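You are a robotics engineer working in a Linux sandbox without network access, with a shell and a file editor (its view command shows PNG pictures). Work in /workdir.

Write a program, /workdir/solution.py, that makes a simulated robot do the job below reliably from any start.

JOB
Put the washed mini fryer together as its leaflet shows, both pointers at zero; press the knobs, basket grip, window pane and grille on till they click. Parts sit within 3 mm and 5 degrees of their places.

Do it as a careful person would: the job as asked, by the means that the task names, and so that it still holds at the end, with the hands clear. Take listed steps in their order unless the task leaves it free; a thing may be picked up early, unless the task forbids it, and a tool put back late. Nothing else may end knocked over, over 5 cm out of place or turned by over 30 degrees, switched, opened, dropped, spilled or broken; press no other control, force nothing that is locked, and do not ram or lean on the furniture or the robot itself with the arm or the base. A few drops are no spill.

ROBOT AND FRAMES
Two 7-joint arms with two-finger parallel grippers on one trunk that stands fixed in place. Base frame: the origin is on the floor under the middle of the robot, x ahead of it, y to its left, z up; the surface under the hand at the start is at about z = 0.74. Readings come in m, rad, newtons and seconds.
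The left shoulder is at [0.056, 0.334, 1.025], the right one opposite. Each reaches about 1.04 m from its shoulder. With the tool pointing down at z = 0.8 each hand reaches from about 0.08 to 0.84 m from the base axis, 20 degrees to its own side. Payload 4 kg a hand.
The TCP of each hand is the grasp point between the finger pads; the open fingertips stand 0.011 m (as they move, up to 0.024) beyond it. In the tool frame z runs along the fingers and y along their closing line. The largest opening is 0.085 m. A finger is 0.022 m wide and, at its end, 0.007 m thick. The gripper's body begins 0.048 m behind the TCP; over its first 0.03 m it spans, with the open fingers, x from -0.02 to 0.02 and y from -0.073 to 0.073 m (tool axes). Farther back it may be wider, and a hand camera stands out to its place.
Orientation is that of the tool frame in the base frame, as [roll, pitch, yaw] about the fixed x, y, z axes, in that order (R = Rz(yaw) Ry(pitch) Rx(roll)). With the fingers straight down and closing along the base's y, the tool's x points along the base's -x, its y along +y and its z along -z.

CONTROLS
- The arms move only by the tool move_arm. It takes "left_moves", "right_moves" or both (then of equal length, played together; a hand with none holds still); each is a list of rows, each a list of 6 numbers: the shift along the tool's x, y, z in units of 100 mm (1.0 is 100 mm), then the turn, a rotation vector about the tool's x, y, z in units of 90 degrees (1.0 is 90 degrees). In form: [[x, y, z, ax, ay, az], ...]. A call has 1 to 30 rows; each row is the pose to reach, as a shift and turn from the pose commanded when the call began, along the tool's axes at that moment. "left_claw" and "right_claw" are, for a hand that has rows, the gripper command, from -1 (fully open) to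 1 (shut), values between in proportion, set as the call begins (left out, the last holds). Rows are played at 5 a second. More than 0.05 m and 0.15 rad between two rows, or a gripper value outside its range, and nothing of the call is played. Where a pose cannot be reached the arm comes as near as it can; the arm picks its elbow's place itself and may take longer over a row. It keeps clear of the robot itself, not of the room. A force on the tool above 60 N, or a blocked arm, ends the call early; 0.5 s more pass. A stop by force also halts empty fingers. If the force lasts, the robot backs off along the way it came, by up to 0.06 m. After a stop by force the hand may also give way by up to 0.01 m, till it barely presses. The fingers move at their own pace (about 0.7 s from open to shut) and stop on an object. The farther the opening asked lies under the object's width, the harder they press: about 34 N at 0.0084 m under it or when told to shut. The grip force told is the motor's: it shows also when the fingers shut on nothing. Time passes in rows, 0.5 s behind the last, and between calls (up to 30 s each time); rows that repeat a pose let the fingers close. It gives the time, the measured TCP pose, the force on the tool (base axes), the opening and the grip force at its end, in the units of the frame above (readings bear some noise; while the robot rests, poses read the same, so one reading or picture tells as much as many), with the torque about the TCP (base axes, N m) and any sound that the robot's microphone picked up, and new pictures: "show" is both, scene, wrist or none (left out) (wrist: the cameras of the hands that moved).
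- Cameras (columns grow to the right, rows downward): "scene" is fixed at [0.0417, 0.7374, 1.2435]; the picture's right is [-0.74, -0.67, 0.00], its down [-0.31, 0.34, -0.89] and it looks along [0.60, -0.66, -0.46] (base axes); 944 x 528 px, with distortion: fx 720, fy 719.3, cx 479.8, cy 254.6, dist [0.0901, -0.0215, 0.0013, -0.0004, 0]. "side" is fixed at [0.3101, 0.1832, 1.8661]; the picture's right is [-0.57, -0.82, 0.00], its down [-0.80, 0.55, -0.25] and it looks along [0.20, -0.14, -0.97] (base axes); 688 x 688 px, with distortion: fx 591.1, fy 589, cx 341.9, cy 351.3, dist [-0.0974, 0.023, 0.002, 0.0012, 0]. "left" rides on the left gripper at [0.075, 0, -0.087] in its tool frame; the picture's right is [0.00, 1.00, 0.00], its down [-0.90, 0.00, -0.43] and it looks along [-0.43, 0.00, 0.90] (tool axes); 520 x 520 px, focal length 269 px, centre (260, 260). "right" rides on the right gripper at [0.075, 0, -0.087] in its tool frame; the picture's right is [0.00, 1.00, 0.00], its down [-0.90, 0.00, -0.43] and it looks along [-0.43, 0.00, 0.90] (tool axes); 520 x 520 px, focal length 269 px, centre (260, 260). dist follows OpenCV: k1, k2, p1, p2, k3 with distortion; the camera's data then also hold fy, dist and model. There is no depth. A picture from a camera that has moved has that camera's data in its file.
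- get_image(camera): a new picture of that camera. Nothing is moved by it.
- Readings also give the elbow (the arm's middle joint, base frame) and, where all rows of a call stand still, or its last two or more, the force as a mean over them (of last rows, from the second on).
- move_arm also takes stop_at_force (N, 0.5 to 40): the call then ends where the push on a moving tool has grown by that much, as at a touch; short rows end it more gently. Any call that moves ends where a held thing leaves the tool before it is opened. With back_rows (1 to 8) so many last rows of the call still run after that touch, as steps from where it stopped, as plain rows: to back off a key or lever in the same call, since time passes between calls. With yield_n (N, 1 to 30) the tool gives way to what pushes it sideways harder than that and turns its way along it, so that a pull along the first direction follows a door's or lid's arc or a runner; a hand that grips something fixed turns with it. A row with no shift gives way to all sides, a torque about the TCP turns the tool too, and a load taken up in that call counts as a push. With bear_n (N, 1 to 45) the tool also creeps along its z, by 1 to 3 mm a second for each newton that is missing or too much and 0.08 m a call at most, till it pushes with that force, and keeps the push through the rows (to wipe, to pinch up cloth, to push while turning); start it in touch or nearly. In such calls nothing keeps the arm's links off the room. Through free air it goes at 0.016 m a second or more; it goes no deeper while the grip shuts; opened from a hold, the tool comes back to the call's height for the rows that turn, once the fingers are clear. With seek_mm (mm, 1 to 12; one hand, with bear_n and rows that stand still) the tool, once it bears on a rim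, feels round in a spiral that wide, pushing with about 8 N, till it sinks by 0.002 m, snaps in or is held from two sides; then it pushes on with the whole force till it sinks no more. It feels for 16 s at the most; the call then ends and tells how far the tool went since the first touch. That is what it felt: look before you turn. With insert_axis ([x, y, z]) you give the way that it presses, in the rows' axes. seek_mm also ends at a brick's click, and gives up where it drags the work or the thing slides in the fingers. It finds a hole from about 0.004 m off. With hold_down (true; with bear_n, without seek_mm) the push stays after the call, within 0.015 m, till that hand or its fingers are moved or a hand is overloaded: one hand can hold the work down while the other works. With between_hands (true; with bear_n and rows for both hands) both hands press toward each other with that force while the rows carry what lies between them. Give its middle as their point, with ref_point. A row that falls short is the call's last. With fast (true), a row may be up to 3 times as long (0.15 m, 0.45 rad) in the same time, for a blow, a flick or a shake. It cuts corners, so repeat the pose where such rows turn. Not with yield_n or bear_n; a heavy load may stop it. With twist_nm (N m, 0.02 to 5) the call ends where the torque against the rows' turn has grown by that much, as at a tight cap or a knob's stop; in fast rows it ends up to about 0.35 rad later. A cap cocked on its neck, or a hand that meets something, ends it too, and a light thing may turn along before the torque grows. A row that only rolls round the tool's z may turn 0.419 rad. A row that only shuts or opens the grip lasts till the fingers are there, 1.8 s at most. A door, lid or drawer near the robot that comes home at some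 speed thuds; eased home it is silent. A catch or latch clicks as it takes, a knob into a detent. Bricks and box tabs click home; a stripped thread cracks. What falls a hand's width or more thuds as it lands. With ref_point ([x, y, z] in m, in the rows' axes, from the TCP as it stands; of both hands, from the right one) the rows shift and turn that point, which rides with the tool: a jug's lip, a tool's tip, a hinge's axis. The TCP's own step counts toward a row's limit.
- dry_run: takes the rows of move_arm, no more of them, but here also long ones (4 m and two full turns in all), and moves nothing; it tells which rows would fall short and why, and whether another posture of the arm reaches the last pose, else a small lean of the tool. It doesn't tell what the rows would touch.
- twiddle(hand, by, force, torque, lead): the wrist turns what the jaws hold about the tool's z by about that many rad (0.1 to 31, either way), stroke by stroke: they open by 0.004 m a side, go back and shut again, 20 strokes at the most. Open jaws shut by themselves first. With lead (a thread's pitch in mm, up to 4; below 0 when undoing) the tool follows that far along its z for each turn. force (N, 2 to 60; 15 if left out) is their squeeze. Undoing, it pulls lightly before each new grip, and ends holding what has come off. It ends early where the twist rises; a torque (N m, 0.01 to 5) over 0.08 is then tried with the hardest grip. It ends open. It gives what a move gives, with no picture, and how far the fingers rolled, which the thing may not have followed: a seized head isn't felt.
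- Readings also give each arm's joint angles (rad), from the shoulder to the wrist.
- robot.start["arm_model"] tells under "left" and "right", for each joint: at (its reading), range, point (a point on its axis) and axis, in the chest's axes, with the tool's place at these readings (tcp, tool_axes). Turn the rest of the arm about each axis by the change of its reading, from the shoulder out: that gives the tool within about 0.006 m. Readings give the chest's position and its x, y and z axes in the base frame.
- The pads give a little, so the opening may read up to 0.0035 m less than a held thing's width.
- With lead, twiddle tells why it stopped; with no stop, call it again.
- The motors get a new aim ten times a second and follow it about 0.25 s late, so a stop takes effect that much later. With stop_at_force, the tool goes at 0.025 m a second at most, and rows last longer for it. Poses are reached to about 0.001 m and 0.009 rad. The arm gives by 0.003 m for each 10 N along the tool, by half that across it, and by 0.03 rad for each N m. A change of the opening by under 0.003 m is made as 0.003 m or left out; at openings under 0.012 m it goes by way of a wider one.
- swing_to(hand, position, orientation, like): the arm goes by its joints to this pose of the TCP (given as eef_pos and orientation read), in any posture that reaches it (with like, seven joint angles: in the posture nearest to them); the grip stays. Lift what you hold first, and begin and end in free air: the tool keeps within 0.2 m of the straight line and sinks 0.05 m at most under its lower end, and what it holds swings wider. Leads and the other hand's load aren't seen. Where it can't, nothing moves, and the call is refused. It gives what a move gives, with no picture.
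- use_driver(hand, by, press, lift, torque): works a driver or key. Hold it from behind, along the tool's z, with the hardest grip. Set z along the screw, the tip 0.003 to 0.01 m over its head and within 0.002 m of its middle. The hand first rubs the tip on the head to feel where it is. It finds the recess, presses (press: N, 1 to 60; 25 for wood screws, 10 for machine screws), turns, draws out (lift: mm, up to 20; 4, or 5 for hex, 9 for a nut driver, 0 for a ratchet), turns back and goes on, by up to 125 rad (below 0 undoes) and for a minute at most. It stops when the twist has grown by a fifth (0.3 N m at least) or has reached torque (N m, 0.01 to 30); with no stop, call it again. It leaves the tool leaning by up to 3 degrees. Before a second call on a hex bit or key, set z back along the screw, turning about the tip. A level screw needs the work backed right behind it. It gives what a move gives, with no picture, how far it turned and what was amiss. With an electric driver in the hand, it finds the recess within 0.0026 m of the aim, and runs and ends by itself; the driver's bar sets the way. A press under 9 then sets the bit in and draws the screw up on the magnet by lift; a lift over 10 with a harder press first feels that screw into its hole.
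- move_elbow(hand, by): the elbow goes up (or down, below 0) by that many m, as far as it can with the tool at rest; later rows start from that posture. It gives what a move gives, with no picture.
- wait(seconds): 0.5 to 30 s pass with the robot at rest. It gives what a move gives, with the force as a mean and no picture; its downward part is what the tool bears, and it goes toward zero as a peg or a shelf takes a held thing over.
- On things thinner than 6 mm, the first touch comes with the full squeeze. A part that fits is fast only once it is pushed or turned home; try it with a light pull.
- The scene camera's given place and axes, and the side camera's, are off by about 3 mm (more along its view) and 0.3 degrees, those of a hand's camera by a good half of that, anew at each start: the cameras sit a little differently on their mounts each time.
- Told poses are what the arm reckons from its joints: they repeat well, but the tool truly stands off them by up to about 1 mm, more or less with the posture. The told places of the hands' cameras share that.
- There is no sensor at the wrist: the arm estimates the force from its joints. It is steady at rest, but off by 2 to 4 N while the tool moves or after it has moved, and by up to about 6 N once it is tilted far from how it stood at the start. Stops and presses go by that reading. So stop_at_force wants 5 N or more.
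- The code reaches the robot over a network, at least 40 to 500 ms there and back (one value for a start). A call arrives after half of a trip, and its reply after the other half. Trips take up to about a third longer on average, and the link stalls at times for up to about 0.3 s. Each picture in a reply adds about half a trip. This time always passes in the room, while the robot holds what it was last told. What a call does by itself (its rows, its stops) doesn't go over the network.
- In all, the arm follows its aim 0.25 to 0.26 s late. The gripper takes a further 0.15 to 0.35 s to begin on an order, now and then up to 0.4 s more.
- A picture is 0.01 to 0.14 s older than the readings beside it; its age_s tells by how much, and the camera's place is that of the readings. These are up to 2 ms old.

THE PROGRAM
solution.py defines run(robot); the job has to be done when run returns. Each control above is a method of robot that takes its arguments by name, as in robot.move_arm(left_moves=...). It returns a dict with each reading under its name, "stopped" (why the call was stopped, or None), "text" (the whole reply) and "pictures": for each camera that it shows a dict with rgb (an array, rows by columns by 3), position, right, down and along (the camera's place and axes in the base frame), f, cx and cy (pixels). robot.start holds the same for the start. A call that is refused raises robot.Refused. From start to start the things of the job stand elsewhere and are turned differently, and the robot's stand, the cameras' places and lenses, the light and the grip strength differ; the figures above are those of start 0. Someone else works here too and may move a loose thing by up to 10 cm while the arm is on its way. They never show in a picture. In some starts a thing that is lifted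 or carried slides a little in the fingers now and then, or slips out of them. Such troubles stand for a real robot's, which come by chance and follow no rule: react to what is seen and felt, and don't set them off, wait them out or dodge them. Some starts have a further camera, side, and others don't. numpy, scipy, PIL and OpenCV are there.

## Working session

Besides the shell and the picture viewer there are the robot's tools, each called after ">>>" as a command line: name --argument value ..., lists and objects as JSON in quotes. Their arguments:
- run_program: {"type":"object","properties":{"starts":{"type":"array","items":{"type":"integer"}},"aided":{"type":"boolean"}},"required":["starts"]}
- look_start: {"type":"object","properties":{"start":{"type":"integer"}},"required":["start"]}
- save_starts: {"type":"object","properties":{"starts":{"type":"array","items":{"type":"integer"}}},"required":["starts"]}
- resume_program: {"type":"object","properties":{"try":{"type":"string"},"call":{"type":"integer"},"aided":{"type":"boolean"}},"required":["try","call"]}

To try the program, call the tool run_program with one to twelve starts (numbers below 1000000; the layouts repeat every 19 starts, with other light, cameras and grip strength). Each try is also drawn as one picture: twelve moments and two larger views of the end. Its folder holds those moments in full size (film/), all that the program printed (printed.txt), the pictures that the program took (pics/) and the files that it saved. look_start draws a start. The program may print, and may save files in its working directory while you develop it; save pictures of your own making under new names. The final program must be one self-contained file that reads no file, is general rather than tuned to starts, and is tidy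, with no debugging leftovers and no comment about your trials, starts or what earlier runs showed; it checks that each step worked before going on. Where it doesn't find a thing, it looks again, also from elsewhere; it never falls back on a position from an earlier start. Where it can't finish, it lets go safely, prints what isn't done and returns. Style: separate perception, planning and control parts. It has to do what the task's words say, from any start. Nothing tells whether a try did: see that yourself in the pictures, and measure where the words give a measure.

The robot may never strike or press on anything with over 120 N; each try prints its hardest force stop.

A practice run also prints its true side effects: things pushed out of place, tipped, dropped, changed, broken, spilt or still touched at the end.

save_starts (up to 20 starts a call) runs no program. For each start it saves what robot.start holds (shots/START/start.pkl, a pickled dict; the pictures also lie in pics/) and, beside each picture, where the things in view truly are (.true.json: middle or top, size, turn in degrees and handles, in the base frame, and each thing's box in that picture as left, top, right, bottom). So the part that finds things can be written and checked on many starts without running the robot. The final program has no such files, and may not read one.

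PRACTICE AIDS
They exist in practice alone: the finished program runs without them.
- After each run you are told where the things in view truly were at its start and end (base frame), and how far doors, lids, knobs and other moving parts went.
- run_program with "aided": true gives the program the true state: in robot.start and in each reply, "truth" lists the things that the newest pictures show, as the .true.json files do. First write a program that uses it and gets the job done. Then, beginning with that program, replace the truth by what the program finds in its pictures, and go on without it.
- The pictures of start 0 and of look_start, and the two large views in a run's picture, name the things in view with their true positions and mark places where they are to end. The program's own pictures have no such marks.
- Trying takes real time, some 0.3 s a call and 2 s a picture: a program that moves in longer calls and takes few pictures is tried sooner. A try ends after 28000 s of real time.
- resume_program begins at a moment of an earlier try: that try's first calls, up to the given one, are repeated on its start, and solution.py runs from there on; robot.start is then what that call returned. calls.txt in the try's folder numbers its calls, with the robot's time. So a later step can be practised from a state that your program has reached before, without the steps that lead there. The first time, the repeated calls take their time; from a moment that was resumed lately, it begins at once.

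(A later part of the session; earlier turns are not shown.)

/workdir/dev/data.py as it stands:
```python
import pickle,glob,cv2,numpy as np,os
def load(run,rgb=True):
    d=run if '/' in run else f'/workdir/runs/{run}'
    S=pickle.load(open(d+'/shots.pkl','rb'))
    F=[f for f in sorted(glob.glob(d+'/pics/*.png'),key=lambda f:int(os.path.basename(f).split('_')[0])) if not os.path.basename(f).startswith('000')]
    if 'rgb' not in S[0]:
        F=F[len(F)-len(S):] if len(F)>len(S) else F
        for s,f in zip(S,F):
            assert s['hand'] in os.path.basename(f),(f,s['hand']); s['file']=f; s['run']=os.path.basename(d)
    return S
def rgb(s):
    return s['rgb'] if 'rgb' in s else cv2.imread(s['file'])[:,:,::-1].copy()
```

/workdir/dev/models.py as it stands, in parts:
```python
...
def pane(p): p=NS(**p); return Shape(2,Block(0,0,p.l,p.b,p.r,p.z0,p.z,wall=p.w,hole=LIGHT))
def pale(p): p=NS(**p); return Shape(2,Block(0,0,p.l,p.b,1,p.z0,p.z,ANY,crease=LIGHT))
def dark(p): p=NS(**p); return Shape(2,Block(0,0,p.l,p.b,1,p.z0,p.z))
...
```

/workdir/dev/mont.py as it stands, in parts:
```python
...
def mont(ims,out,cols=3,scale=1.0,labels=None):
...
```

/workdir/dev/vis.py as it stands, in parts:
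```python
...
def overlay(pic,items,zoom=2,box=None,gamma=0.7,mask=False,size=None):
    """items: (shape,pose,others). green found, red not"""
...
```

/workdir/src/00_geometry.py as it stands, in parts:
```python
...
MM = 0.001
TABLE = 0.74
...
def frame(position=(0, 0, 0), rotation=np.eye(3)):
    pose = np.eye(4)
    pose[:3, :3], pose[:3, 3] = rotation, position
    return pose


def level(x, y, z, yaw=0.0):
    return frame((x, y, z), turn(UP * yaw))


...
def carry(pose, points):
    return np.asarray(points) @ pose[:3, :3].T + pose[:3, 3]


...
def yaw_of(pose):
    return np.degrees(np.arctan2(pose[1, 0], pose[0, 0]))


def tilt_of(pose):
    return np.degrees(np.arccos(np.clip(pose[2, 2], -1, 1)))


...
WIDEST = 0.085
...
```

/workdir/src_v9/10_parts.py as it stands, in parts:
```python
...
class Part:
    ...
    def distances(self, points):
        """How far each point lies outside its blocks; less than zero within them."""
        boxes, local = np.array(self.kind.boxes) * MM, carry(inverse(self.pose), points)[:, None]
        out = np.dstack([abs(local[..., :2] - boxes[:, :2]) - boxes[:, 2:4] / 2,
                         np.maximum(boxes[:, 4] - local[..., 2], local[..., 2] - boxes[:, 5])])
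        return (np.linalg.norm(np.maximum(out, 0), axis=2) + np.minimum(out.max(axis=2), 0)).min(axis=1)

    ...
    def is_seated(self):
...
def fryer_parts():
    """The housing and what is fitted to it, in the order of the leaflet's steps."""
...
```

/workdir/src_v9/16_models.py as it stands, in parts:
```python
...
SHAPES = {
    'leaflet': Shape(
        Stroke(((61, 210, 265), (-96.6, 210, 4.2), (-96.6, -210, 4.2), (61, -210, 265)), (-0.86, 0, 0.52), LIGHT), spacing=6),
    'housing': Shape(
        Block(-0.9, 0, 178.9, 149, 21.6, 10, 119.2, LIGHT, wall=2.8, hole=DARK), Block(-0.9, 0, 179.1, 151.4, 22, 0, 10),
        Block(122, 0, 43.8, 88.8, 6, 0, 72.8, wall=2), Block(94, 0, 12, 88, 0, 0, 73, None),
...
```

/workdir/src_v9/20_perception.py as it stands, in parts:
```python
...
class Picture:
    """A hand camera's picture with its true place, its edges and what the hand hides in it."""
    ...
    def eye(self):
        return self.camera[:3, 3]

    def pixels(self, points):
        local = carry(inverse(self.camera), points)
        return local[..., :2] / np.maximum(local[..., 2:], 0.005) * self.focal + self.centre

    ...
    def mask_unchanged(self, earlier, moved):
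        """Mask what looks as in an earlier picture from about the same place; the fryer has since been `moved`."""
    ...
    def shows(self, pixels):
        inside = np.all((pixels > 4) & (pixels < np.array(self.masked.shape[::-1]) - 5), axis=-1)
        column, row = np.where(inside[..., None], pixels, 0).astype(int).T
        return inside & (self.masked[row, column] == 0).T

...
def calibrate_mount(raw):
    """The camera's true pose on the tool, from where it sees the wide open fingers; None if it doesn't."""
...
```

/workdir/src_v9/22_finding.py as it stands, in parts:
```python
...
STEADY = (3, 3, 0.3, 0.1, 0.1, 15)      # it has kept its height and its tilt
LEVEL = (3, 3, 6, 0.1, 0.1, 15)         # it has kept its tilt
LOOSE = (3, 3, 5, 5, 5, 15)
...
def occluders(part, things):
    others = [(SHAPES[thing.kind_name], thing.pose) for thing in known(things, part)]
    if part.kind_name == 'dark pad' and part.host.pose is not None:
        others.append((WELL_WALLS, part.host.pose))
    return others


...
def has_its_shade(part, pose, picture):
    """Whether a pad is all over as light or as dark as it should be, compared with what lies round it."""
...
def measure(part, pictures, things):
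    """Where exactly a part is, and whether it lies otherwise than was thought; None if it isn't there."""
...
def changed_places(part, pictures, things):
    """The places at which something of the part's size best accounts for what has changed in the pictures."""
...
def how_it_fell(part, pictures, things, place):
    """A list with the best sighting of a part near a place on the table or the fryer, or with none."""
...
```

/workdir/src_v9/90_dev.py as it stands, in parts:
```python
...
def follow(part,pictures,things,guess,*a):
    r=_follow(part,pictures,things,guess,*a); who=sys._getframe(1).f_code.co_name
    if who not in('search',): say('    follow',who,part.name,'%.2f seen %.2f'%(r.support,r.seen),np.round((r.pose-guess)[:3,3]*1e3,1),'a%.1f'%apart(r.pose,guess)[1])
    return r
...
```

View /workdir/runs/028_start88/film.png

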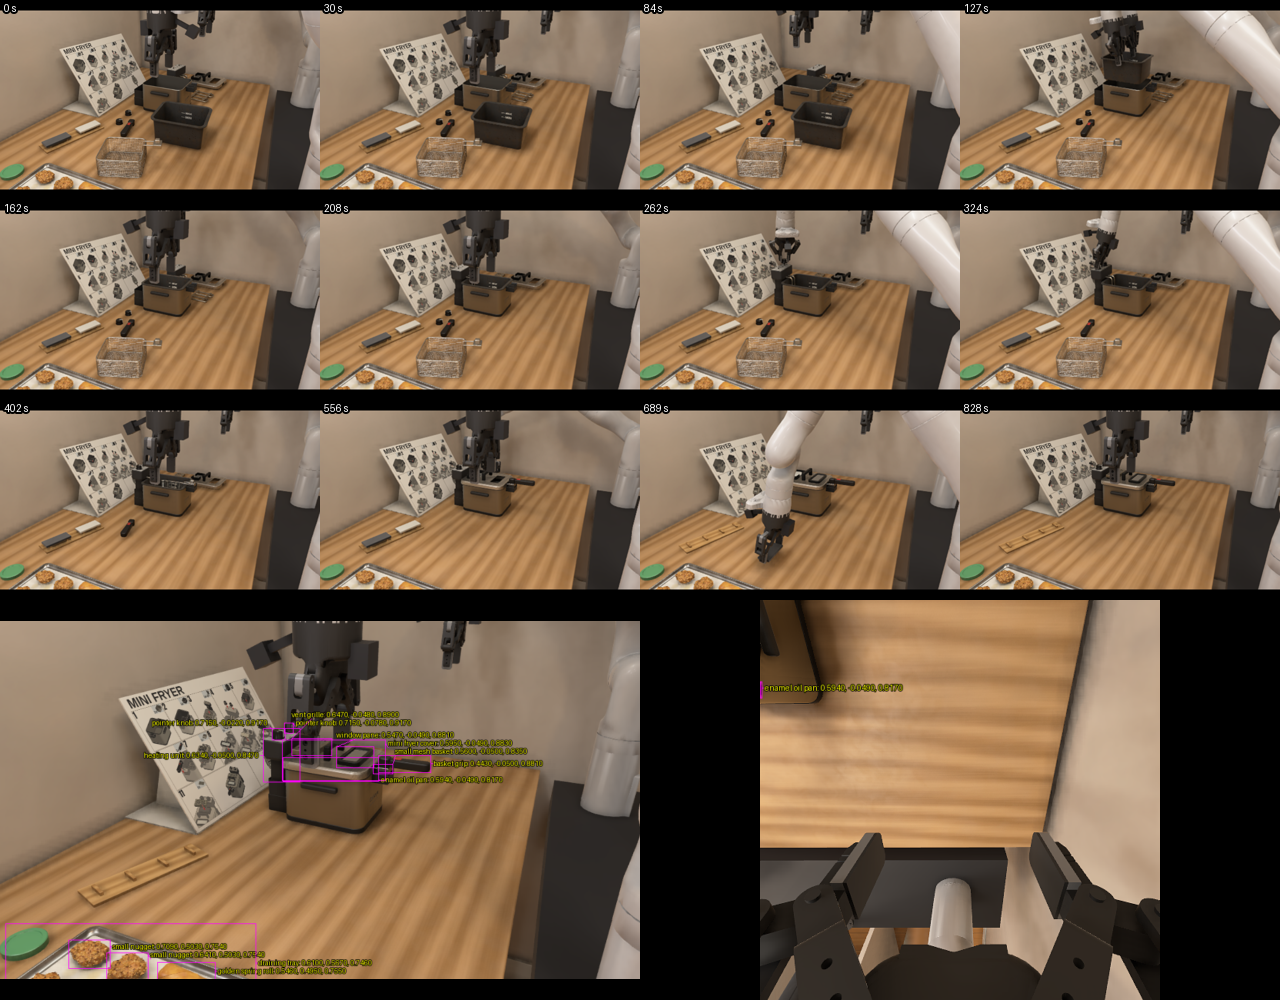

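```bash
cd /workdir; ls runs/028_start88 runs/028_start88/film; cat runs/028_start88/printed.txt; tail -5 runs/028_start88/calls.txt | cut -c1-300
```

```text
runs/028_start88:
calls.txt
film
film.png
pics
printed.txt
solution.py

runs/028_start88/film:
00_0s.png
01_30s.png
02_84s.png
03_127s.png
04_162s.png
05_208s.png
06_262s.png
07_324s.png
08_402s.png
09_556s.png
10_689s.png
11_828s.png
The fryer is put together.
356 819.0 s move_arm
357 819.4 s get_image
358 823.0 s move_arm
359 823.4 s get_image
360 827.4 s move_arm
```

>>> run_program --starts '[90,91,92,93,94,95]'

```text
start 90: the program ran to its end; ended at 736 s after 355 calls; force stops 0; side effects: none; picture: runs/029_start90/film.png
truly, at the start (base frame, m): enamel oil pan middle [0.51, 0.162, 0.786], turned -90.0 degrees; heating unit middle [0.663, -0.234, 0.809], turned -96.0 degrees; small mesh basket middle [0.479, 0.338, 0.786], turned -89.0 degrees; mini fryer cover middle [0.542, -0.425, 0.767], turned -84.0 degrees; grease filter pad middle [0.773, 0.254, 0.756], turned -97.0 degrees; charcoal filter pad middle [0.788, 0.368, 0.756], turned -97.0 degrees; pointer knob middle [0.699, 0.2, 0.748], turned -78.0 degrees; pointer knob middle [0.69, 0.098, 0.748], turned -95.0 degrees; basket grip middle [0.66, 0.338, 0.749], turned 166.0 degrees; window pane middle [0.706, -0.417, 0.746], turned -94.0 degrees; vent grille middle [0.805, -0.386, 0.746], turned -101.0 degrees; golden spring roll middle [0.546, 0.495, 0.755], turned -3.0 degrees; mini fryer housing middle [0.603, -0.05, 0.803], turned -90.0 degrees; golden spring roll middle [0.543, 0.543, 0.755], turned 2.0 degrees; small nugget middle [0.641, 0.503, 0.754], turned 4.0 degrees
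truly, at the end (base frame, m): enamel oil pan middle [0.595, -0.049, 0.817], turned -90.0 degrees; heating unit middle [0.634, -0.05, 0.847], turned -90.0 degrees; small mesh basket middle [0.559, -0.05, 0.835], turned -90.0 degrees; mini fryer cover middle [0.595, -0.049, 0.883], turned -90.0 degrees; grease filter pad middle [0.648, -0.049, 0.881], turned -90.0 degrees; charcoal filter pad middle [0.647, -0.049, 0.888], turned -90.0 degrees; pointer knob middle [0.715, -0.022, 0.917], turned -90.0 degrees; pointer knob middle [0.715, -0.078, 0.917], turned -89.0 degrees; basket grip middle [0.443, -0.05, 0.881], turned -90.0 degrees; window pane middle [0.547, -0.049, 0.881], turned -90.0 degrees; vent grille middle [0.647, -0.049, 0.89], turned -90.0 degrees; golden spring roll middle [0.546, 0.495, 0.755], turned -3.0 degrees; golden spring roll middle [0.543, 0.543, 0.755], turned 2.0 degrees; small nugget middle [0.641, 0.503, 0.754], turned 4.0 degrees; golden spring roll middle [0.546, 0.591, 0.755], turned -2.0 degrees; draining tray middle [0.61, 0.567, 0.746], turned -90.0 degrees
The fryer is put together.

start 91: the program ran to its end; ended at 1035 s after 502 calls; force stops 0; side effects: none; picture: runs/029_start91/film.png
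truly, at the start (base frame, m): enamel oil pan middle [0.522, 0.151, 0.786], turned -94.0 degrees; heating unit middle [0.568, -0.234, 0.809], turned -91.0 degrees; small mesh basket middle [0.535, 0.356, 0.786], turned -83.0 degrees; mini fryer cover middle [0.493, -0.401, 0.767], turned -89.0 degrees; grease filter pad middle [0.809, 0.251, 0.756], turned -92.0 degrees; charcoal filter pad middle [0.812, 0.366, 0.756], turned -92.0 degrees; pointer knob middle [0.692, 0.208, 0.748], turned -65.0 degrees; pointer knob middle [0.719, 0.126, 0.748], turned -88.0 degrees; basket grip middle [0.721, 0.301, 0.749], turned -162.0 degrees; window pane middle [0.675, -0.368, 0.746], turned -100.0 degrees; vent grille middle [0.789, -0.367, 0.746], turned -104.0 degrees; mini fryer housing middle [0.603, -0.05, 0.803], turned -90.0 degrees; golden spring roll middle [0.546, 0.495, 0.755], turned -3.0 degrees; golden spring roll middle [0.543, 0.543, 0.755], turned 2.0 degrees; small nugget middle [0.641, 0.503, 0.754], turned 4.0 degrees; golden spring roll middle [0.546, 0.591, 0.755], turned -2.0 degrees
truly, at the end (base frame, m): enamel oil pan middle [0.595, -0.05, 0.817], turned -90.0 degrees; heating unit middle [0.634, -0.05, 0.847], turned -90.0 degrees; small mesh basket middle [0.559, -0.051, 0.835], turned -90.0 degrees; mini fryer cover middle [0.595, -0.05, 0.883], turned -90.0 degrees; grease filter pad middle [0.647, -0.05, 0.881], turned 91.0 degrees; charcoal filter pad middle [0.648, -0.049, 0.888], turned -90.0 degrees; pointer knob middle [0.715, -0.078, 0.917], turned -91.0 degrees; pointer knob middle [0.715, -0.022, 0.917], turned -90.0 degrees; basket grip middle [0.442, -0.051, 0.881], turned -89.0 degrees; window pane middle [0.547, -0.05,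 0.881], turned -90.0 degrees; vent grille middle [0.647, -0.05, 0.89], turned -90.0 degrees; golden spring roll middle [0.546, 0.495, 0.755], turned -3.0 degrees; golden spring roll middle [0.543, 0.543, 0.755], turned 2.0 degrees; small nugget middle [0.641, 0.503, 0.754], turned 4.0 degrees; golden spring roll middle [0.546, 0.591, 0.755], turned -2.0 degrees; draining tray middle [0.61, 0.567, 0.746], turned -90.0 degrees
the window pane is not in the fingers; trying again
the grease filter pad is not in the fingers; trying again
the grease filter pad is not in the fingers; trying again
the grease filter pad is not in the fingers; trying again
The fryer is put together.

start 92: the program ran to its end; ended at 1180 s after 512 calls; force stops 0; side effects: none; picture: runs/029_start92/film.png
truly, at the start (base frame, m): enamel oil pan middle [0.582, 0.154, 0.786], turned -91.0 degrees; heating unit middle [0.59, -0.232, 0.809], turned -89.0 degrees; small mesh basket middle [0.443, 0.33, 0.786], turned -77.0 degrees; mini fryer cover middle [0.551, -0.418, 0.767], turned -78.0 degrees; grease filter pad middle [0.778, 0.234, 0.756], turned -88.0 degrees; charcoal filter pad middle [0.774, 0.349, 0.756], turned -88.0 degrees; pointer knob middle [0.758, 0.14, 0.748], turned -90.0 degrees; pointer knob middle [0.733, 0.077, 0.748], turned -86.0 degrees; basket grip middle [0.657, 0.305, 0.749], turned -176.0 degrees; window pane middle [0.724, -0.368, 0.746], turned -92.0 degrees; vent grille middle [0.905, -0.365, 0.746], turned -69.0 degrees; mini fryer housing middle [0.603, -0.05, 0.803], turned -90.0 degrees; golden spring roll middle [0.546, 0.495, 0.755], turned -3.0 degrees; mini fryer leaflet middle [0.891, -0.045, 0.873], turned -89.0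 degrees; golden spring roll middle [0.543, 0.543, 0.755], turned 2.0 degrees; small nugget middle [0.641, 0.503, 0.754], turned 4.0 degrees
truly, at the end (base frame, m): enamel oil pan middle [0.593, -0.049, 0.817], turned -90.0 degrees; heating unit middle [0.634, -0.049, 0.847], turned -90.0 degrees; small mesh basket middle [0.56, -0.05, 0.835], turned -90.0 degrees; mini fryer cover middle [0.593, -0.048, 0.883], turned -90.0 degrees; grease filter pad middle [0.645, -0.048, 0.881], turned -90.0 degrees; charcoal filter pad middle [0.646, -0.047, 0.888], turned -90.0 degrees; pointer knob middle [0.715, -0.021, 0.917], turned -91.0 degrees; pointer knob middle [0.715, -0.077, 0.917], turned -89.0 degrees; basket grip middle [0.443, -0.05, 0.881], turned -89.0 degrees; window pane middle [0.545, -0.048, 0.881], turned -90.0 degrees; vent grille middle [0.905, -0.365, 0.746], turned -69.0 degrees; golden spring roll middle [0.546, 0.495, 0.755], turned -3.0 degrees; golden spring roll middle [0.543, 0.543, 0.755], turned 2.0 degrees; small nugget middle [0.641, 0.503, 0.754], turned 4.0 degrees; draining tray middle [0.61, 0.567, 0.746], turned -90.0 degrees; small nugget middle [0.641, 0.567, 0.754], turned -10.0 degrees
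the cover is not in the fingers; trying again
the cover is not in the fingers; trying again
the charcoal filter pad is not to be seen; trying again
the charcoal filter pad is not to be seen; trying again
the charcoal filter pad is not to be seen; trying again
Not done: fitting the charcoal filter pad, fitting the grille, checking the fryer, checking the temperature knob, checking the timer knob, checking the basket grip

start 93: the program ran to its end; ended at 954 s after 407 calls; force stops 0; side effects: none; picture: runs/029_start93/film.png
truly, at the start (base frame, m): enamel oil pan middle [0.554, 0.147, 0.786], turned -95.0 degrees; heating unit middle [0.664, -0.229, 0.809], turned -87.0 degrees; small mesh basket middle [0.494, 0.323, 0.786], turned -83.0 degrees; mini fryer cover middle [0.56, -0.433, 0.767], turned -94.0 degrees; grease filter pad middle [0.775, 0.247, 0.756], turned -86.0 degrees; charcoal filter pad middle [0.767, 0.362, 0.756], turned -86.0 degrees; pointer knob middle [0.754, 0.142, 0.748], turned -93.0 degrees; pointer knob middle [0.725, 0.075, 0.748], turned -114.0 degrees; basket grip middle [0.624, 0.35, 0.749], turned 180.0 degrees; window pane middle [0.712, -0.383, 0.746], turned -89.0 degrees; vent grille middle [0.88, -0.334, 0.746], turned -86.0 degrees; mini fryer housing middle [0.603, -0.05, 0.803], turned -90.0 degrees; golden spring roll middle [0.546, 0.495, 0.755], turned -3.0 degrees; golden spring roll middle [0.543, 0.543, 0.755], turned 2.0 degrees; mini fryer leaflet middle [0.895, -0.049, 0.873], turned -88.0 degrees; small nugget middle [0.641, 0.503, 0.754], turned 4.0 degrees
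truly, at the end (base frame, m): enamel oil pan middle [0.594, -0.049, 0.817], turned -90.0 degrees; heating unit middle [0.634, -0.051, 0.847], turned -90.0 degrees; small mesh basket middle [0.559, -0.05, 0.835], turned -90.0 degrees; mini fryer cover middle [0.595, -0.048, 0.883], turned -90.0 degrees; grease filter pad middle [0.647, -0.048, 0.881], turned -90.0 degrees; charcoal filter pad middle [0.647, -0.047, 0.888], turned -90.0 degrees; pointer knob middle [0.715, -0.023, 0.917], turned -90.0 degrees; pointer knob middle [0.715, -0.079, 0.917], turned -89.0 degrees; basket grip middle [0.442, -0.051, 0.881], turned -90.0 degrees; window pane middle [0.547, -0.048, 0.881], turned -90.0 degrees; vent grille middle [0.647, -0.048, 0.89], turned -90.0 degrees; golden spring roll middle [0.546, 0.495, 0.755], turned -3.0 degrees; golden spring roll middle [0.543, 0.543, 0.755], turned 2.0 degrees; small nugget middle [0.641, 0.503, 0.754], turned 4.0 degrees; golden spring roll middle [0.546, 0.591, 0.755], turned -2.0 degrees; draining tray middle [0.61, 0.567, 0.746], turned -90.0 degrees
the basket is not in the fingers; trying again
the basket grip is not in the fingers; trying again
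The fryer is put together.

start 94: the program ran to its end; ended at 734 s after 392 calls; force stops 0; side effects: none; picture: runs/029_start94/film.png
truly, at the start (base frame, m): enamel oil pan middle [0.584, 0.153, 0.786], turned -98.0 degrees; heating unit middle [0.518, -0.225, 0.809], turned -95.0 degrees; small mesh basket middle [0.578, 0.369, 0.786], turned -88.0 degrees; mini fryer cover middle [0.563, -0.396, 0.767], turned -83.0 degrees; grease filter pad middle [0.825, 0.232, 0.756], turned -89.0 degrees; charcoal filter pad middle [0.823, 0.347, 0.756], turned -89.0 degrees; pointer knob middle [0.724, 0.2, 0.748], turned -103.0 degrees; pointer knob middle [0.729, 0.122, 0.748], turned -109.0 degrees; basket grip middle [0.741, 0.32, 0.749], turned 155.0 degrees; window pane middle [0.712, -0.415, 0.746], turned -97.0 degrees; vent grille middle [0.715, -0.293, 0.746], turned -97.0 degrees; mini fryer housing middle [0.603, -0.05, 0.803], turned -90.0 degrees
truly, at the end (base frame, m): enamel oil pan middle [0.595, -0.051, 0.817], turned -90.0 degrees; heating unit middle [0.634, -0.051, 0.847], turned -90.0 degrees; small mesh basket middle [0.559, -0.051, 0.835], turned -90.0 degrees; mini fryer cover middle [0.595, -0.051, 0.883], turned -90.0 degrees; grease filter pad middle [0.648, -0.052, 0.881], turned -90.0 degrees; charcoal filter pad middle [0.648, -0.051, 0.888], turned -90.0 degrees; pointer knob middle [0.715, -0.079, 0.917], turned -90.0 degrees; pointer knob middle [0.715, -0.023, 0.917], turned -91.0 degrees; basket grip middle [0.442, -0.05, 0.881], turned -90.0 degrees; window pane middle [0.547, -0.051, 0.881], turned -90.0 degrees; vent grille middle [0.647, -0.051, 0.89], turned -90.0 degrees; golden spring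 roll middle [0.546, 0.495, 0.755], turned -3.0 degrees; golden spring roll middle [0.543, 0.543, 0.755], turned 2.0 degrees; small nugget middle [0.641, 0.503, 0.754], turned 4.0 degrees; golden spring roll middle [0.546, 0.591, 0.755], turned -2.0 degrees; draining tray middle [0.61, 0.567, 0.746], turned -90.0 degrees
the grease filter pad is not in the fingers; trying again
The fryer is put together.

start 95: the program ran to its end; ended at 926 s after 486 calls; force stops 0; side effects: none; picture: runs/029_start95/film.png
truly, at the start (base frame, m): enamel oil pan middle [0.553, 0.147, 0.786], turned -85.0 degrees; heating unit middle [0.556, -0.228, 0.809], turned -84.0 degrees; small mesh basket middle [0.493, 0.341, 0.786], turned -68.0 degrees; mini fryer cover middle [0.509, -0.413, 0.767], turned -84.0 degrees; grease filter pad middle [0.775, 0.226, 0.756], turned -108.0 degrees; charcoal filter pad middle [0.81, 0.335, 0.756], turned -108.0 degrees; pointer knob middle [0.701, 0.218, 0.748], turned -96.0 degrees; pointer knob middle [0.699, 0.125, 0.748], turned -97.0 degrees; basket grip middle [0.651, 0.302, 0.749], turned 178.0 degrees; window pane middle [0.713, -0.368, 0.746], turned -71.0 degrees; vent grille middle [0.89, -0.376, 0.746], turned -71.0 degrees; mini fryer housing middle [0.603, -0.05, 0.803], turned -90.0 degrees; golden spring roll middle [0.546, 0.495, 0.755], turned -3.0 degrees; golden spring roll middle [0.543, 0.543, 0.755], turned 2.0 degrees; small nugget middle [0.641, 0.503, 0.754], turned 4.0 degrees
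truly, at the end (base frame, m): enamel oil pan middle [0.594, -0.049, 0.817], turned -90.0 degrees; heating unit middle [0.634, -0.051, 0.847], turned -90.0 degrees; small mesh basket middle [0.56, -0.05, 0.835], turned -90.0 degrees; mini fryer cover middle [0.595, -0.048, 0.883], turned -90.0 degrees; grease filter pad middle [0.647, -0.048, 0.881], turned -90.0 degrees; charcoal filter pad middle [0.647, -0.047, 0.888], turned -90.0 degrees; pointer knob middle [0.715, -0.078, 0.917], turned -88.0 degrees; pointer knob middle [0.715, -0.022, 0.917], turned -89.0 degrees; basket grip middle [0.444, -0.05, 0.881], turned -90.0 degrees; window pane middle [0.547, -0.048, 0.881], turned -90.0 degrees; vent grille middle [0.647, -0.048, 0.89], turned -90.0 degrees; golden spring roll middle [0.546, 0.495, 0.755], turned -3.0 degrees; golden spring roll middle [0.543, 0.543, 0.755], turned 2.0 degrees; small nugget middle [0.641, 0.503, 0.754], turned 4.0 degrees; golden spring roll middle [0.546, 0.591, 0.755], turned -2.0 degrees; draining tray middle [0.61, 0.567, 0.746], turned -90.0 degrees
the oil pan is not in the fingers; trying again
the grille is not in the fingers; trying again
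The fryer is put together.
```

```bash
cd /workdir; d=runs/029_start92; ls $d/pics | grep png | tr '\n' ' '; echo; grep -n get_image $d/calls.txt | awk '{printf "%s:%s ",$1,$2}' | cut -c1-4000; echo; cat $d/pics/$(ls $d/pics | grep json | tail -1)
```

```text
000_left.png 000_right.png 000_scene.png 000_side.png 006_left.png 008_right.png 011_left.png 013_left.png 017_right.png 020_right.png 022_right.png 025_right.png 028_right.png 032_left.png 036_right.png 038_right.png 042_left.png 049_left.png 050_right.png 058_left.png 067_right.png 071_left.png 074_right.png 077_right.png 079_right.png 091_right.png 098_right.png 105_right.png 109_left.png 112_right.png 115_right.png 118_left.png 122_left.png 129_left.png 139_right.png 142_left.png 146_right.png 148_right.png 151_left.png 153_left.png 160_left.png 170_right.png 174_left.png 177_right.png 179_right.png 182_left.png 185_left.png 191_left.png 199_right.png 202_left.png 206_right.png 208_right.png 211_left.png 213_left.png 221_left.png 231_right.png 234_left.png 237_right.png 240_right.png 242_right.png 250_right.png 261_right.png 263_right.png 267_right.png 272_right.png 276_right.png 282_right.png 292_right.png 294_right.png 299_right.png 303_right.png 307_right.png 312_right.png 318_right.png 324_right.png 328_left.png 331_right.png 333_right.png 335_right.png 340_right.png 347_right.png 355_right.png 358_left.png 361_right.png 363_right.png 367_left.png 369_left.png 375_left.png 382_right.png 386_left.png 389_right.png 391_right.png 394_left.png 396_left.png 402_left.png 410_right.png 412_right.png 417_left.png 420_right.png 422_right.png 425_right.png 427_right.png 431_left.png 433_left.png 435_left.png 437_left.png 440_right.png 443_right.png 446_right.png 450_right.png 453_right.png 457_right.png 460_right.png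 462_right.png 465_right.png 468_left.png 471_right.png 473_right.png 475_right.png 477_right.png 482_left.png 484_left.png 486_left.png 488_left.png 491_right.png 493_right.png 496_right.png 500_right.png 503_right.png 507_right.png 510_right.png 512_right.png 515_right.png 518_left.png 521_right.png 523_right.png 525_right.png 527_right.png 531_left.png 533_left.png 536_left.png 538_left.png 541_right.png 543_right.png 546_right.png 550_right.png 553_right.png 557_right.png 560_right.png 562_right.png 565_right.png 
4:4:17.0 6:6:19.2 8:8:21.9 10:10:24.7 13:13:30.7 15:15:33.9 17:17:36.6 19:19:39.8 21:21:72.6 24:24:79.8 27:27:86.1 29:29:88.6 32:32:94.0 37:37:106.8 38:38:107.2 44:44:119.2 51:51:136.1 54:54:143.2 57:57:149.7 59:59:151.9 61:61:154.2 71:71:169.7 77:77:182.4 83:83:198.8 86:86:206.4 89:89:213.2 91:91:215.4 94:94:222.6 97:97:234.2 103:103:245.2 112:112:264.9 115:115:272.2 118:118:278.9 120:120:281.3 123:123:288.6 125:125:291.7 131:131:302.8 140:140:321.1 143:143:328.3 146:146:334.6 148:148:337.0 151:151:341.6 153:153:346.6 159:159:358.2 166:166:376.4 169:169:383.3 172:172:389.4 174:174:391.8 177:177:397.5 179:179:402.1 186:186:419.9 195:195:440.3 198:198:447.0 201:201:453.3 203:203:455.6 205:205:458.8 213:213:471.3 223:223:489.6 225:225:492.9 229:229:498.4 233:233:505.8 237:237:511.5 242:242:538.7 252:252:556.5 254:254:559.9 258:258:565.4 262:262:572.7 266:266:578.1 270:270:600.1 276:276:612.4 282:282:624.4 285:285:631.1 288:288:637.3 290:290:639.5 292:292:643.5 297:297:652.3 303:303:664.6 311:311:679.5 314:314:686.7 317:317:693.4 319:319:695.8 322:322:702.9 324:324:707.7 330:330:719.7 337:337:735.8 340:340:743.2 343:343:749.9 345:345:752.3 348:348:759.1 350:350:763.9 356:356:776.1 363:363:792.2 365:365:795.6 370:370:805.4 373:373:812.1 375:375:814.3 377:377:831.5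 379:379:834.3 383:383:858.7 385:385:861.5 387:387:864.6 389:389:867.6 392:392:874.2 394:394:877.0 397:397:881.2 401:401:886.7 404:404:891.0 408:408:896.4 411:411:901.0 413:413:903.9 415:415:928.9 418:418:936.1 421:421:942.7 423:423:945.0 425:425:961.5 427:427:964.5 431:431:984.1 433:433:986.9 435:435:990.1 437:437:993.1 440:440:999.4 442:442:1002.2 445:445:1006.5 449:449:1012.2 452:452:1016.4 456:456:1021.8 459:459:1026.4 461:461:1029.5 463:463:1052.2 466:466:1059.2 469:469:1065.8 471:471:1068.2 473:473:1080.3 475:475:1083.1 479:479:1101.7 481:481:1104.7 483:483:1107.8 485:485:1110.7 488:488:1117.0 490:490:1120.0 493:493:1124.3 497:497:1129.9 500:500:1134.1 504:504:1139.5 507:507:1144.0 509:509:1146.8 511:511:1175.9 

{"position": [0.6168, -0.047, 1.189], "right": [0.0019, -1.0, -0.0016], "down": [-0.9012, -0.0025, 0.4334], "along": [-0.4334, 0.0006, -0.9012], "f": 268.8, "cx": 260.0, "cy": 260.0, "age_s": 0.027}
```

```bash
cd /workdir; python - <<'E'
import cv2,numpy as np
d='runs/029_start92/pics/'
ims=[]
for n in ('382_right','402_left','410_right','412_right','420_right','425_right','427_right','475_right'):
    im=cv2.imread(d+n+'.png'); im=(255*(im/255.)**0.7).astype(np.uint8); cv2.putText(im,n,(5,20),0,0.6,(0,255,255),2); ims.append(cv2.resize(im,(400,400)))
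cv2.imwrite('v/m.png',np.vstack([np.hstack(ims[:4]),np.hstack(ims[4:])]))
E
```

```text
(no output)
```

View /workdir/v/m.png

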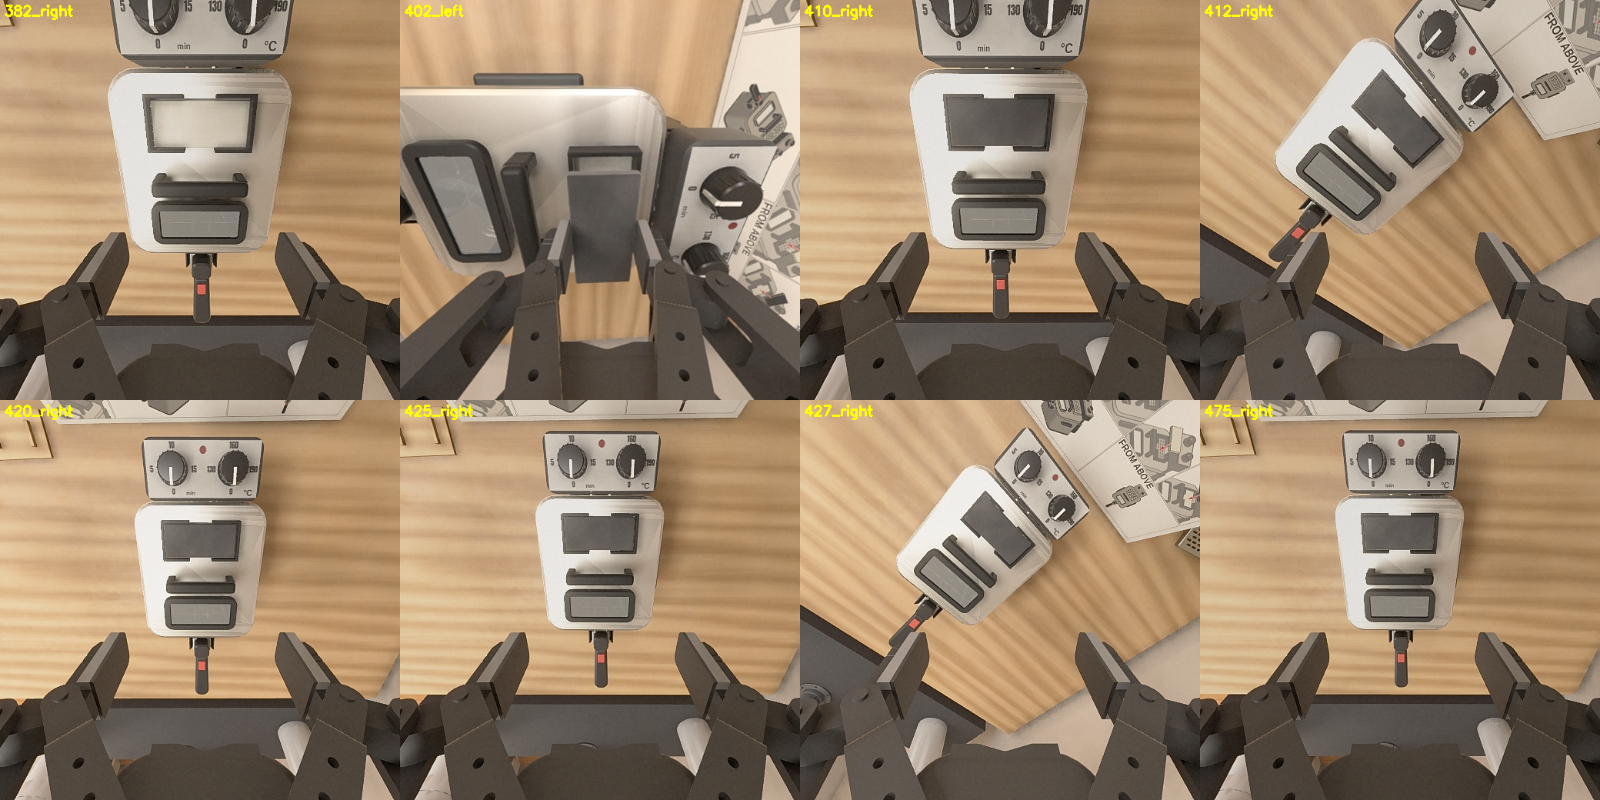

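```bash
cd /workdir/dev; cat > z5.py <<'E'
from vis import *
import json
def raw(run,n):
    d=f'/workdir/runs/{run}/pics/{n}'; r=json.load(open(d+'.json')); r['rgb']=cv2.imread(d+'.png')[:,:,::-1].copy(); return r
def P3(M): return '(%.4f %.4f %.4f y%.1f t%.1f)'%(*M[:3,3],yaw_of(M),tilt_of(M))
def setup(run,names):
    mount=calibrate_mount(raw(run,'008_right'))
    pics=[Picture(raw(run,n),mount,WIDEST) for n in names]
    T=fryer_parts(); T[0].pose=level(.594,-.0495,TABLE)
    for p in T[1:-1]: p.pose=p.seat; p.fitted=True
    c=T[7]; s=follow(c,pics[:1],T,c.pose,LEVEL); c.pose=s.pose
    for p in T[8:-1]: p.pose=p.seat
    T[10].fitted=False
    return T,pics,s
if __name__=='__main__':
    T,pics,s=setup('029_start92',['410_right','412_right']); print('cover',s.support,P3(s.pose)); p=T[10]
    for k in (1,2):
        st=follow(p,pics[:k],T,p.pose,STEADY); lo=follow(p,pics[:k],T,st.pose,LOOSE)
        print(k,st.support,st.seen,lo.support,lo.seen,P3(p.pose),P3(st.pose),P3(lo.pose),has_its_shade(p,st.pose,pics[k-1]),measure(p,pics[:k],T) is not None)
        pic=pics[k-1]; L=[]
        for across in ((-12, 0, 12), (-38, -33, 33, 38)):
            px = pic.pixels(carry(st.pose, np.array(list(product(across, range(-36, 37, 6), [7]))) * MM)); c,r=px[pic.shows(px)].astype(int).T; L.append(pic.layers[r,c,0])
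        print(np.percentile(L[0],(5,50,95)),np.percentile(L[1],(5,25,50,75,95)))
    mont([cv2.resize(overlay(q,[(SHAPES['dark pad'],st.pose,occluders(p,T))],size=600),(600,600)) for q in pics],'/workdir/v/m.png',2)
E
python z5.py
```

```text
cover 0.8775075139513402 (0.5919 -0.0469 0.8558 y-0.2 t0.1)
1 0.9859640106569979 0.4581972599714185 0.9957094493114813 0.4581972599714185 (0.6434 -0.0471 0.8849 y-0.2 t0.1) (0.6442 -0.0471 0.8850 y0.1 t0.1) (0.6443 -0.0471 0.8864 y0.0 t0.3) True True
[44.         55.66666794 72.7333313 ] [ 43.33333206 104.33333588 160.         197.74999619 215.45      ]
2 0.9903957600732894 0.4581972599714185 0.9951897014461603 0.4581972599714185 (0.6434 -0.0471 0.8849 y-0.2 t0.1) (0.6443 -0.0471 0.8850 y-0.1 t0.1) (0.6443 -0.0471 0.8862 y-0.1 t0.4) True True
[52.7        59.         70.86666412] [ 42.40000057 108.99999809 159.33333588 192.16667175 212.14999771]
```

```bash
cd /workdir/dev; cat > z6.py <<'E'
from z5 import *
run='029_start92'
T,pics,s=setup(run,['324_right','355_right','382_right','410_right','412_right']); c,pane,pale,dark=T[7:11]
for i in range(3):
    c.pose=c.seat; r=measure(c,pics[i:i+1],[t for t in T[:8]]); print('cover',i,r and (P3(r[0]),r[1]))
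rng=np.random.default_rng(0)
c0=s.pose
for k in range(14):
    d=rng.normal(size=3)*(.7,.7,1.5)*MM*(k>0); c.pose=frame(d)@c0
    pale.pose=pale.seat; pane.pose=pane.seat; dark.pose=None
    r=measure(pale,pics[2:3],T); pale.pose=r[0] if r else pale.seat
    dark.pose=dark.seat
    st=follow(dark,pics[3:4],T,dark.pose,STEADY)
    print((d*1e3).round(1),'pale',r and (P3(r[0]),r[1]),pale.is_seated(),'dark %.2f %.2f'%(st.support,st.seen),measure(dark,pics[3:4],T) is not None)
E
python z6.py; cd ..; python - <<'E'
import json
for n in ('324_right','355_right','382_right','402_left','410_right','412_right','425_right','465_right'):
    print(n,json.load(open(f'runs/029_start92/pics/{n}.json'))['position'])
E
```

```text
cover 0 ('(0.5901 -0.0473 0.8564 y-0.3 t0.1)', np.False_)
cover 1 ('(0.5919 -0.0475 0.8556 y-0.3 t0.1)', np.False_)
cover 2 ('(0.5921 -0.0474 0.8559 y-0.3 t0.2)', np.False_)
[ 0. -0.  0.] pale ('(0.6433 -0.0479 0.8765 y0.4 t3.4)', np.True_) True dark 0.78 0.72 True
[ 0.1 -0.4  0.5] pale ('(0.6433 -0.0480 0.8766 y-0.1 t1.0)', np.True_) True dark 0.73 0.72 True
[ 0.9  0.7 -1.1] pale ('(0.6429 -0.0480 0.8759 y-0.2 t0.5)', np.True_) True dark 0.96 0.48 True
[-0.9 -0.4  0.1] pale ('(0.6436 -0.0478 0.8781 y-0.2 t0.1)', np.False_) False dark 0.77 0.72 True
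[-1.6 -0.2 -1.9] pale ('(0.6433 -0.0480 0.8766 y-0.2 t0.1)', np.False_) False dark 0.62 0.72 True
[-0.5 -0.4 -0.5] pale ('(0.6435 -0.0479 0.8776 y-0.2 t0.1)', np.False_) False dark 0.80 0.72 True
[ 0.3  0.7 -0.2] pale ('(0.6429 -0.0480 0.8759 y-0.1 t1.2)', np.True_) True dark 0.80 0.72 True
[ 1.  -0.5  0.5] pale ('(0.6429 -0.0480 0.8759 y-0.2 t0.5)', np.True_) True dark 0.93 0.54 True
[ 0.6  0.1 -1.1] pale ('(0.6429 -0.0480 0.8759 y-0.2 t0.5)', np.True_) True dark 0.88 0.61 True
[-0.6 -0.3  0.3] pale ('(0.6436 -0.0478 0.8783 y-0.2 t0.1)', np.False_) False dark 0.75 0.72 True
[-0.7 -0.1 -0.2] pale ('(0.6435 -0.0479 0.8778 y-0.2 t0.1)', np.False_) False dark 0.79 0.72 True
[0.4 0.2 0.5] pale ('(0.6431 -0.0479 0.8763 y0.2 t3.2)', np.True_) True dark 0.74 0.72 True
[-0.5 -0.1  1.2] pale ('(0.6433 -0.0480 0.8766 y-0.1 t1.0)', np.True_) False dark 0.72 0.69 True
[ 1.  -0.9  2.3] pale ('(0.6429 -0.0480 0.8759 y-0.2 t0.5)', np.True_) True dark 0.89 0.55 True
324_right [0.6134, -0.0479, 1.1521]
355_right [0.5591, -0.0469, 1.0723]
382_right [0.6624, -0.0494, 1.0737]
402_left [0.6383, 0.0356, 1.0182]
410_right [0.6624, -0.0494, 1.08]
412_right [0.6594, -0.034, 1.119]
425_right [0.6793, -0.0491, 1.1492]
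465_right [0.6189, -0.0477, 1.1902]
```

```bash
cd /workdir/dev; cat > z7.py <<'E'
from z5 import *
run='029_start92'
T,pics,s=setup(run,['382_right','410_right','412_right','465_right']); c,pane,pale,dark=T[7:11]
M={h:calibrate_mount(raw(run,n)) for h,n in (('left','006_left'),('right','008_right'))}
def pic(n,gap=WIDEST): return Picture(raw(run,n),M[n.split('_')[1]],gap)
c0=c.pose
P=pic('402_left',0.037); dark.pose=None
r=follow(c,[P],T,c.pose,(1.5,1.5,.3,.1,.1,.7)); print('402 cover',r.support,P3(r.pose),P3(c0))
c.pose=r.pose; dark.pose=dark.seat
for k in (1,2):
    st=follow(dark,pics[1:1+k],T,dark.pose,STEADY); print('dark %.2f %.2f'%(st.support,st.seen),measure(dark,pics[1:1+k],T) is not None)
dark.pose=None
now=[]
for a,b in (('386_left','417_left'),('389_right','420_right'),('391_right','422_right')):
    B=pic(b); B.mask_unchanged(pic(a),np.eye(4)); now.append(B)
for place in islice(changed_places(dark,now,T),3):
    dark.pose=dark.seat; print(place.round(3),dark.distances(place[None]),[(x.support,x.seen,P3(x.pose)) for x in how_it_fell(dark,now,T,place)])
r=follow(c,pics[3:],T,c.pose); print('465',r.support,P3(r.pose))
mont([np.uint8(q.rgb*(0.4+0.6*q.changed[...,None])) for q in now],'/workdir/v/m.png',3)
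E
python z7.py
```

```text
402 cover 0.6333618952365618 (0.5941 -0.0487 0.8569 y-0.3 t0.1) (0.5921 -0.0474 0.8558 y-0.2 t0.1)
dark 0.90 0.55 False
dark 0.84 0.55 True
[ 0.64  -0.055  0.865] [0.02099523] [(np.float64(0.7175597899329383), np.float64(0.6826075129422585), '(0.6448 -0.0476 0.8928 y-3.0 t12.3)')]
[ 0.62  -0.005  0.755] [0.13120383] []
[ 0.62  -0.105  0.755] [0.1319686] []
465 0.911906874048866 (0.5915 -0.0467 0.8572 y-0.3 t0.1)
```

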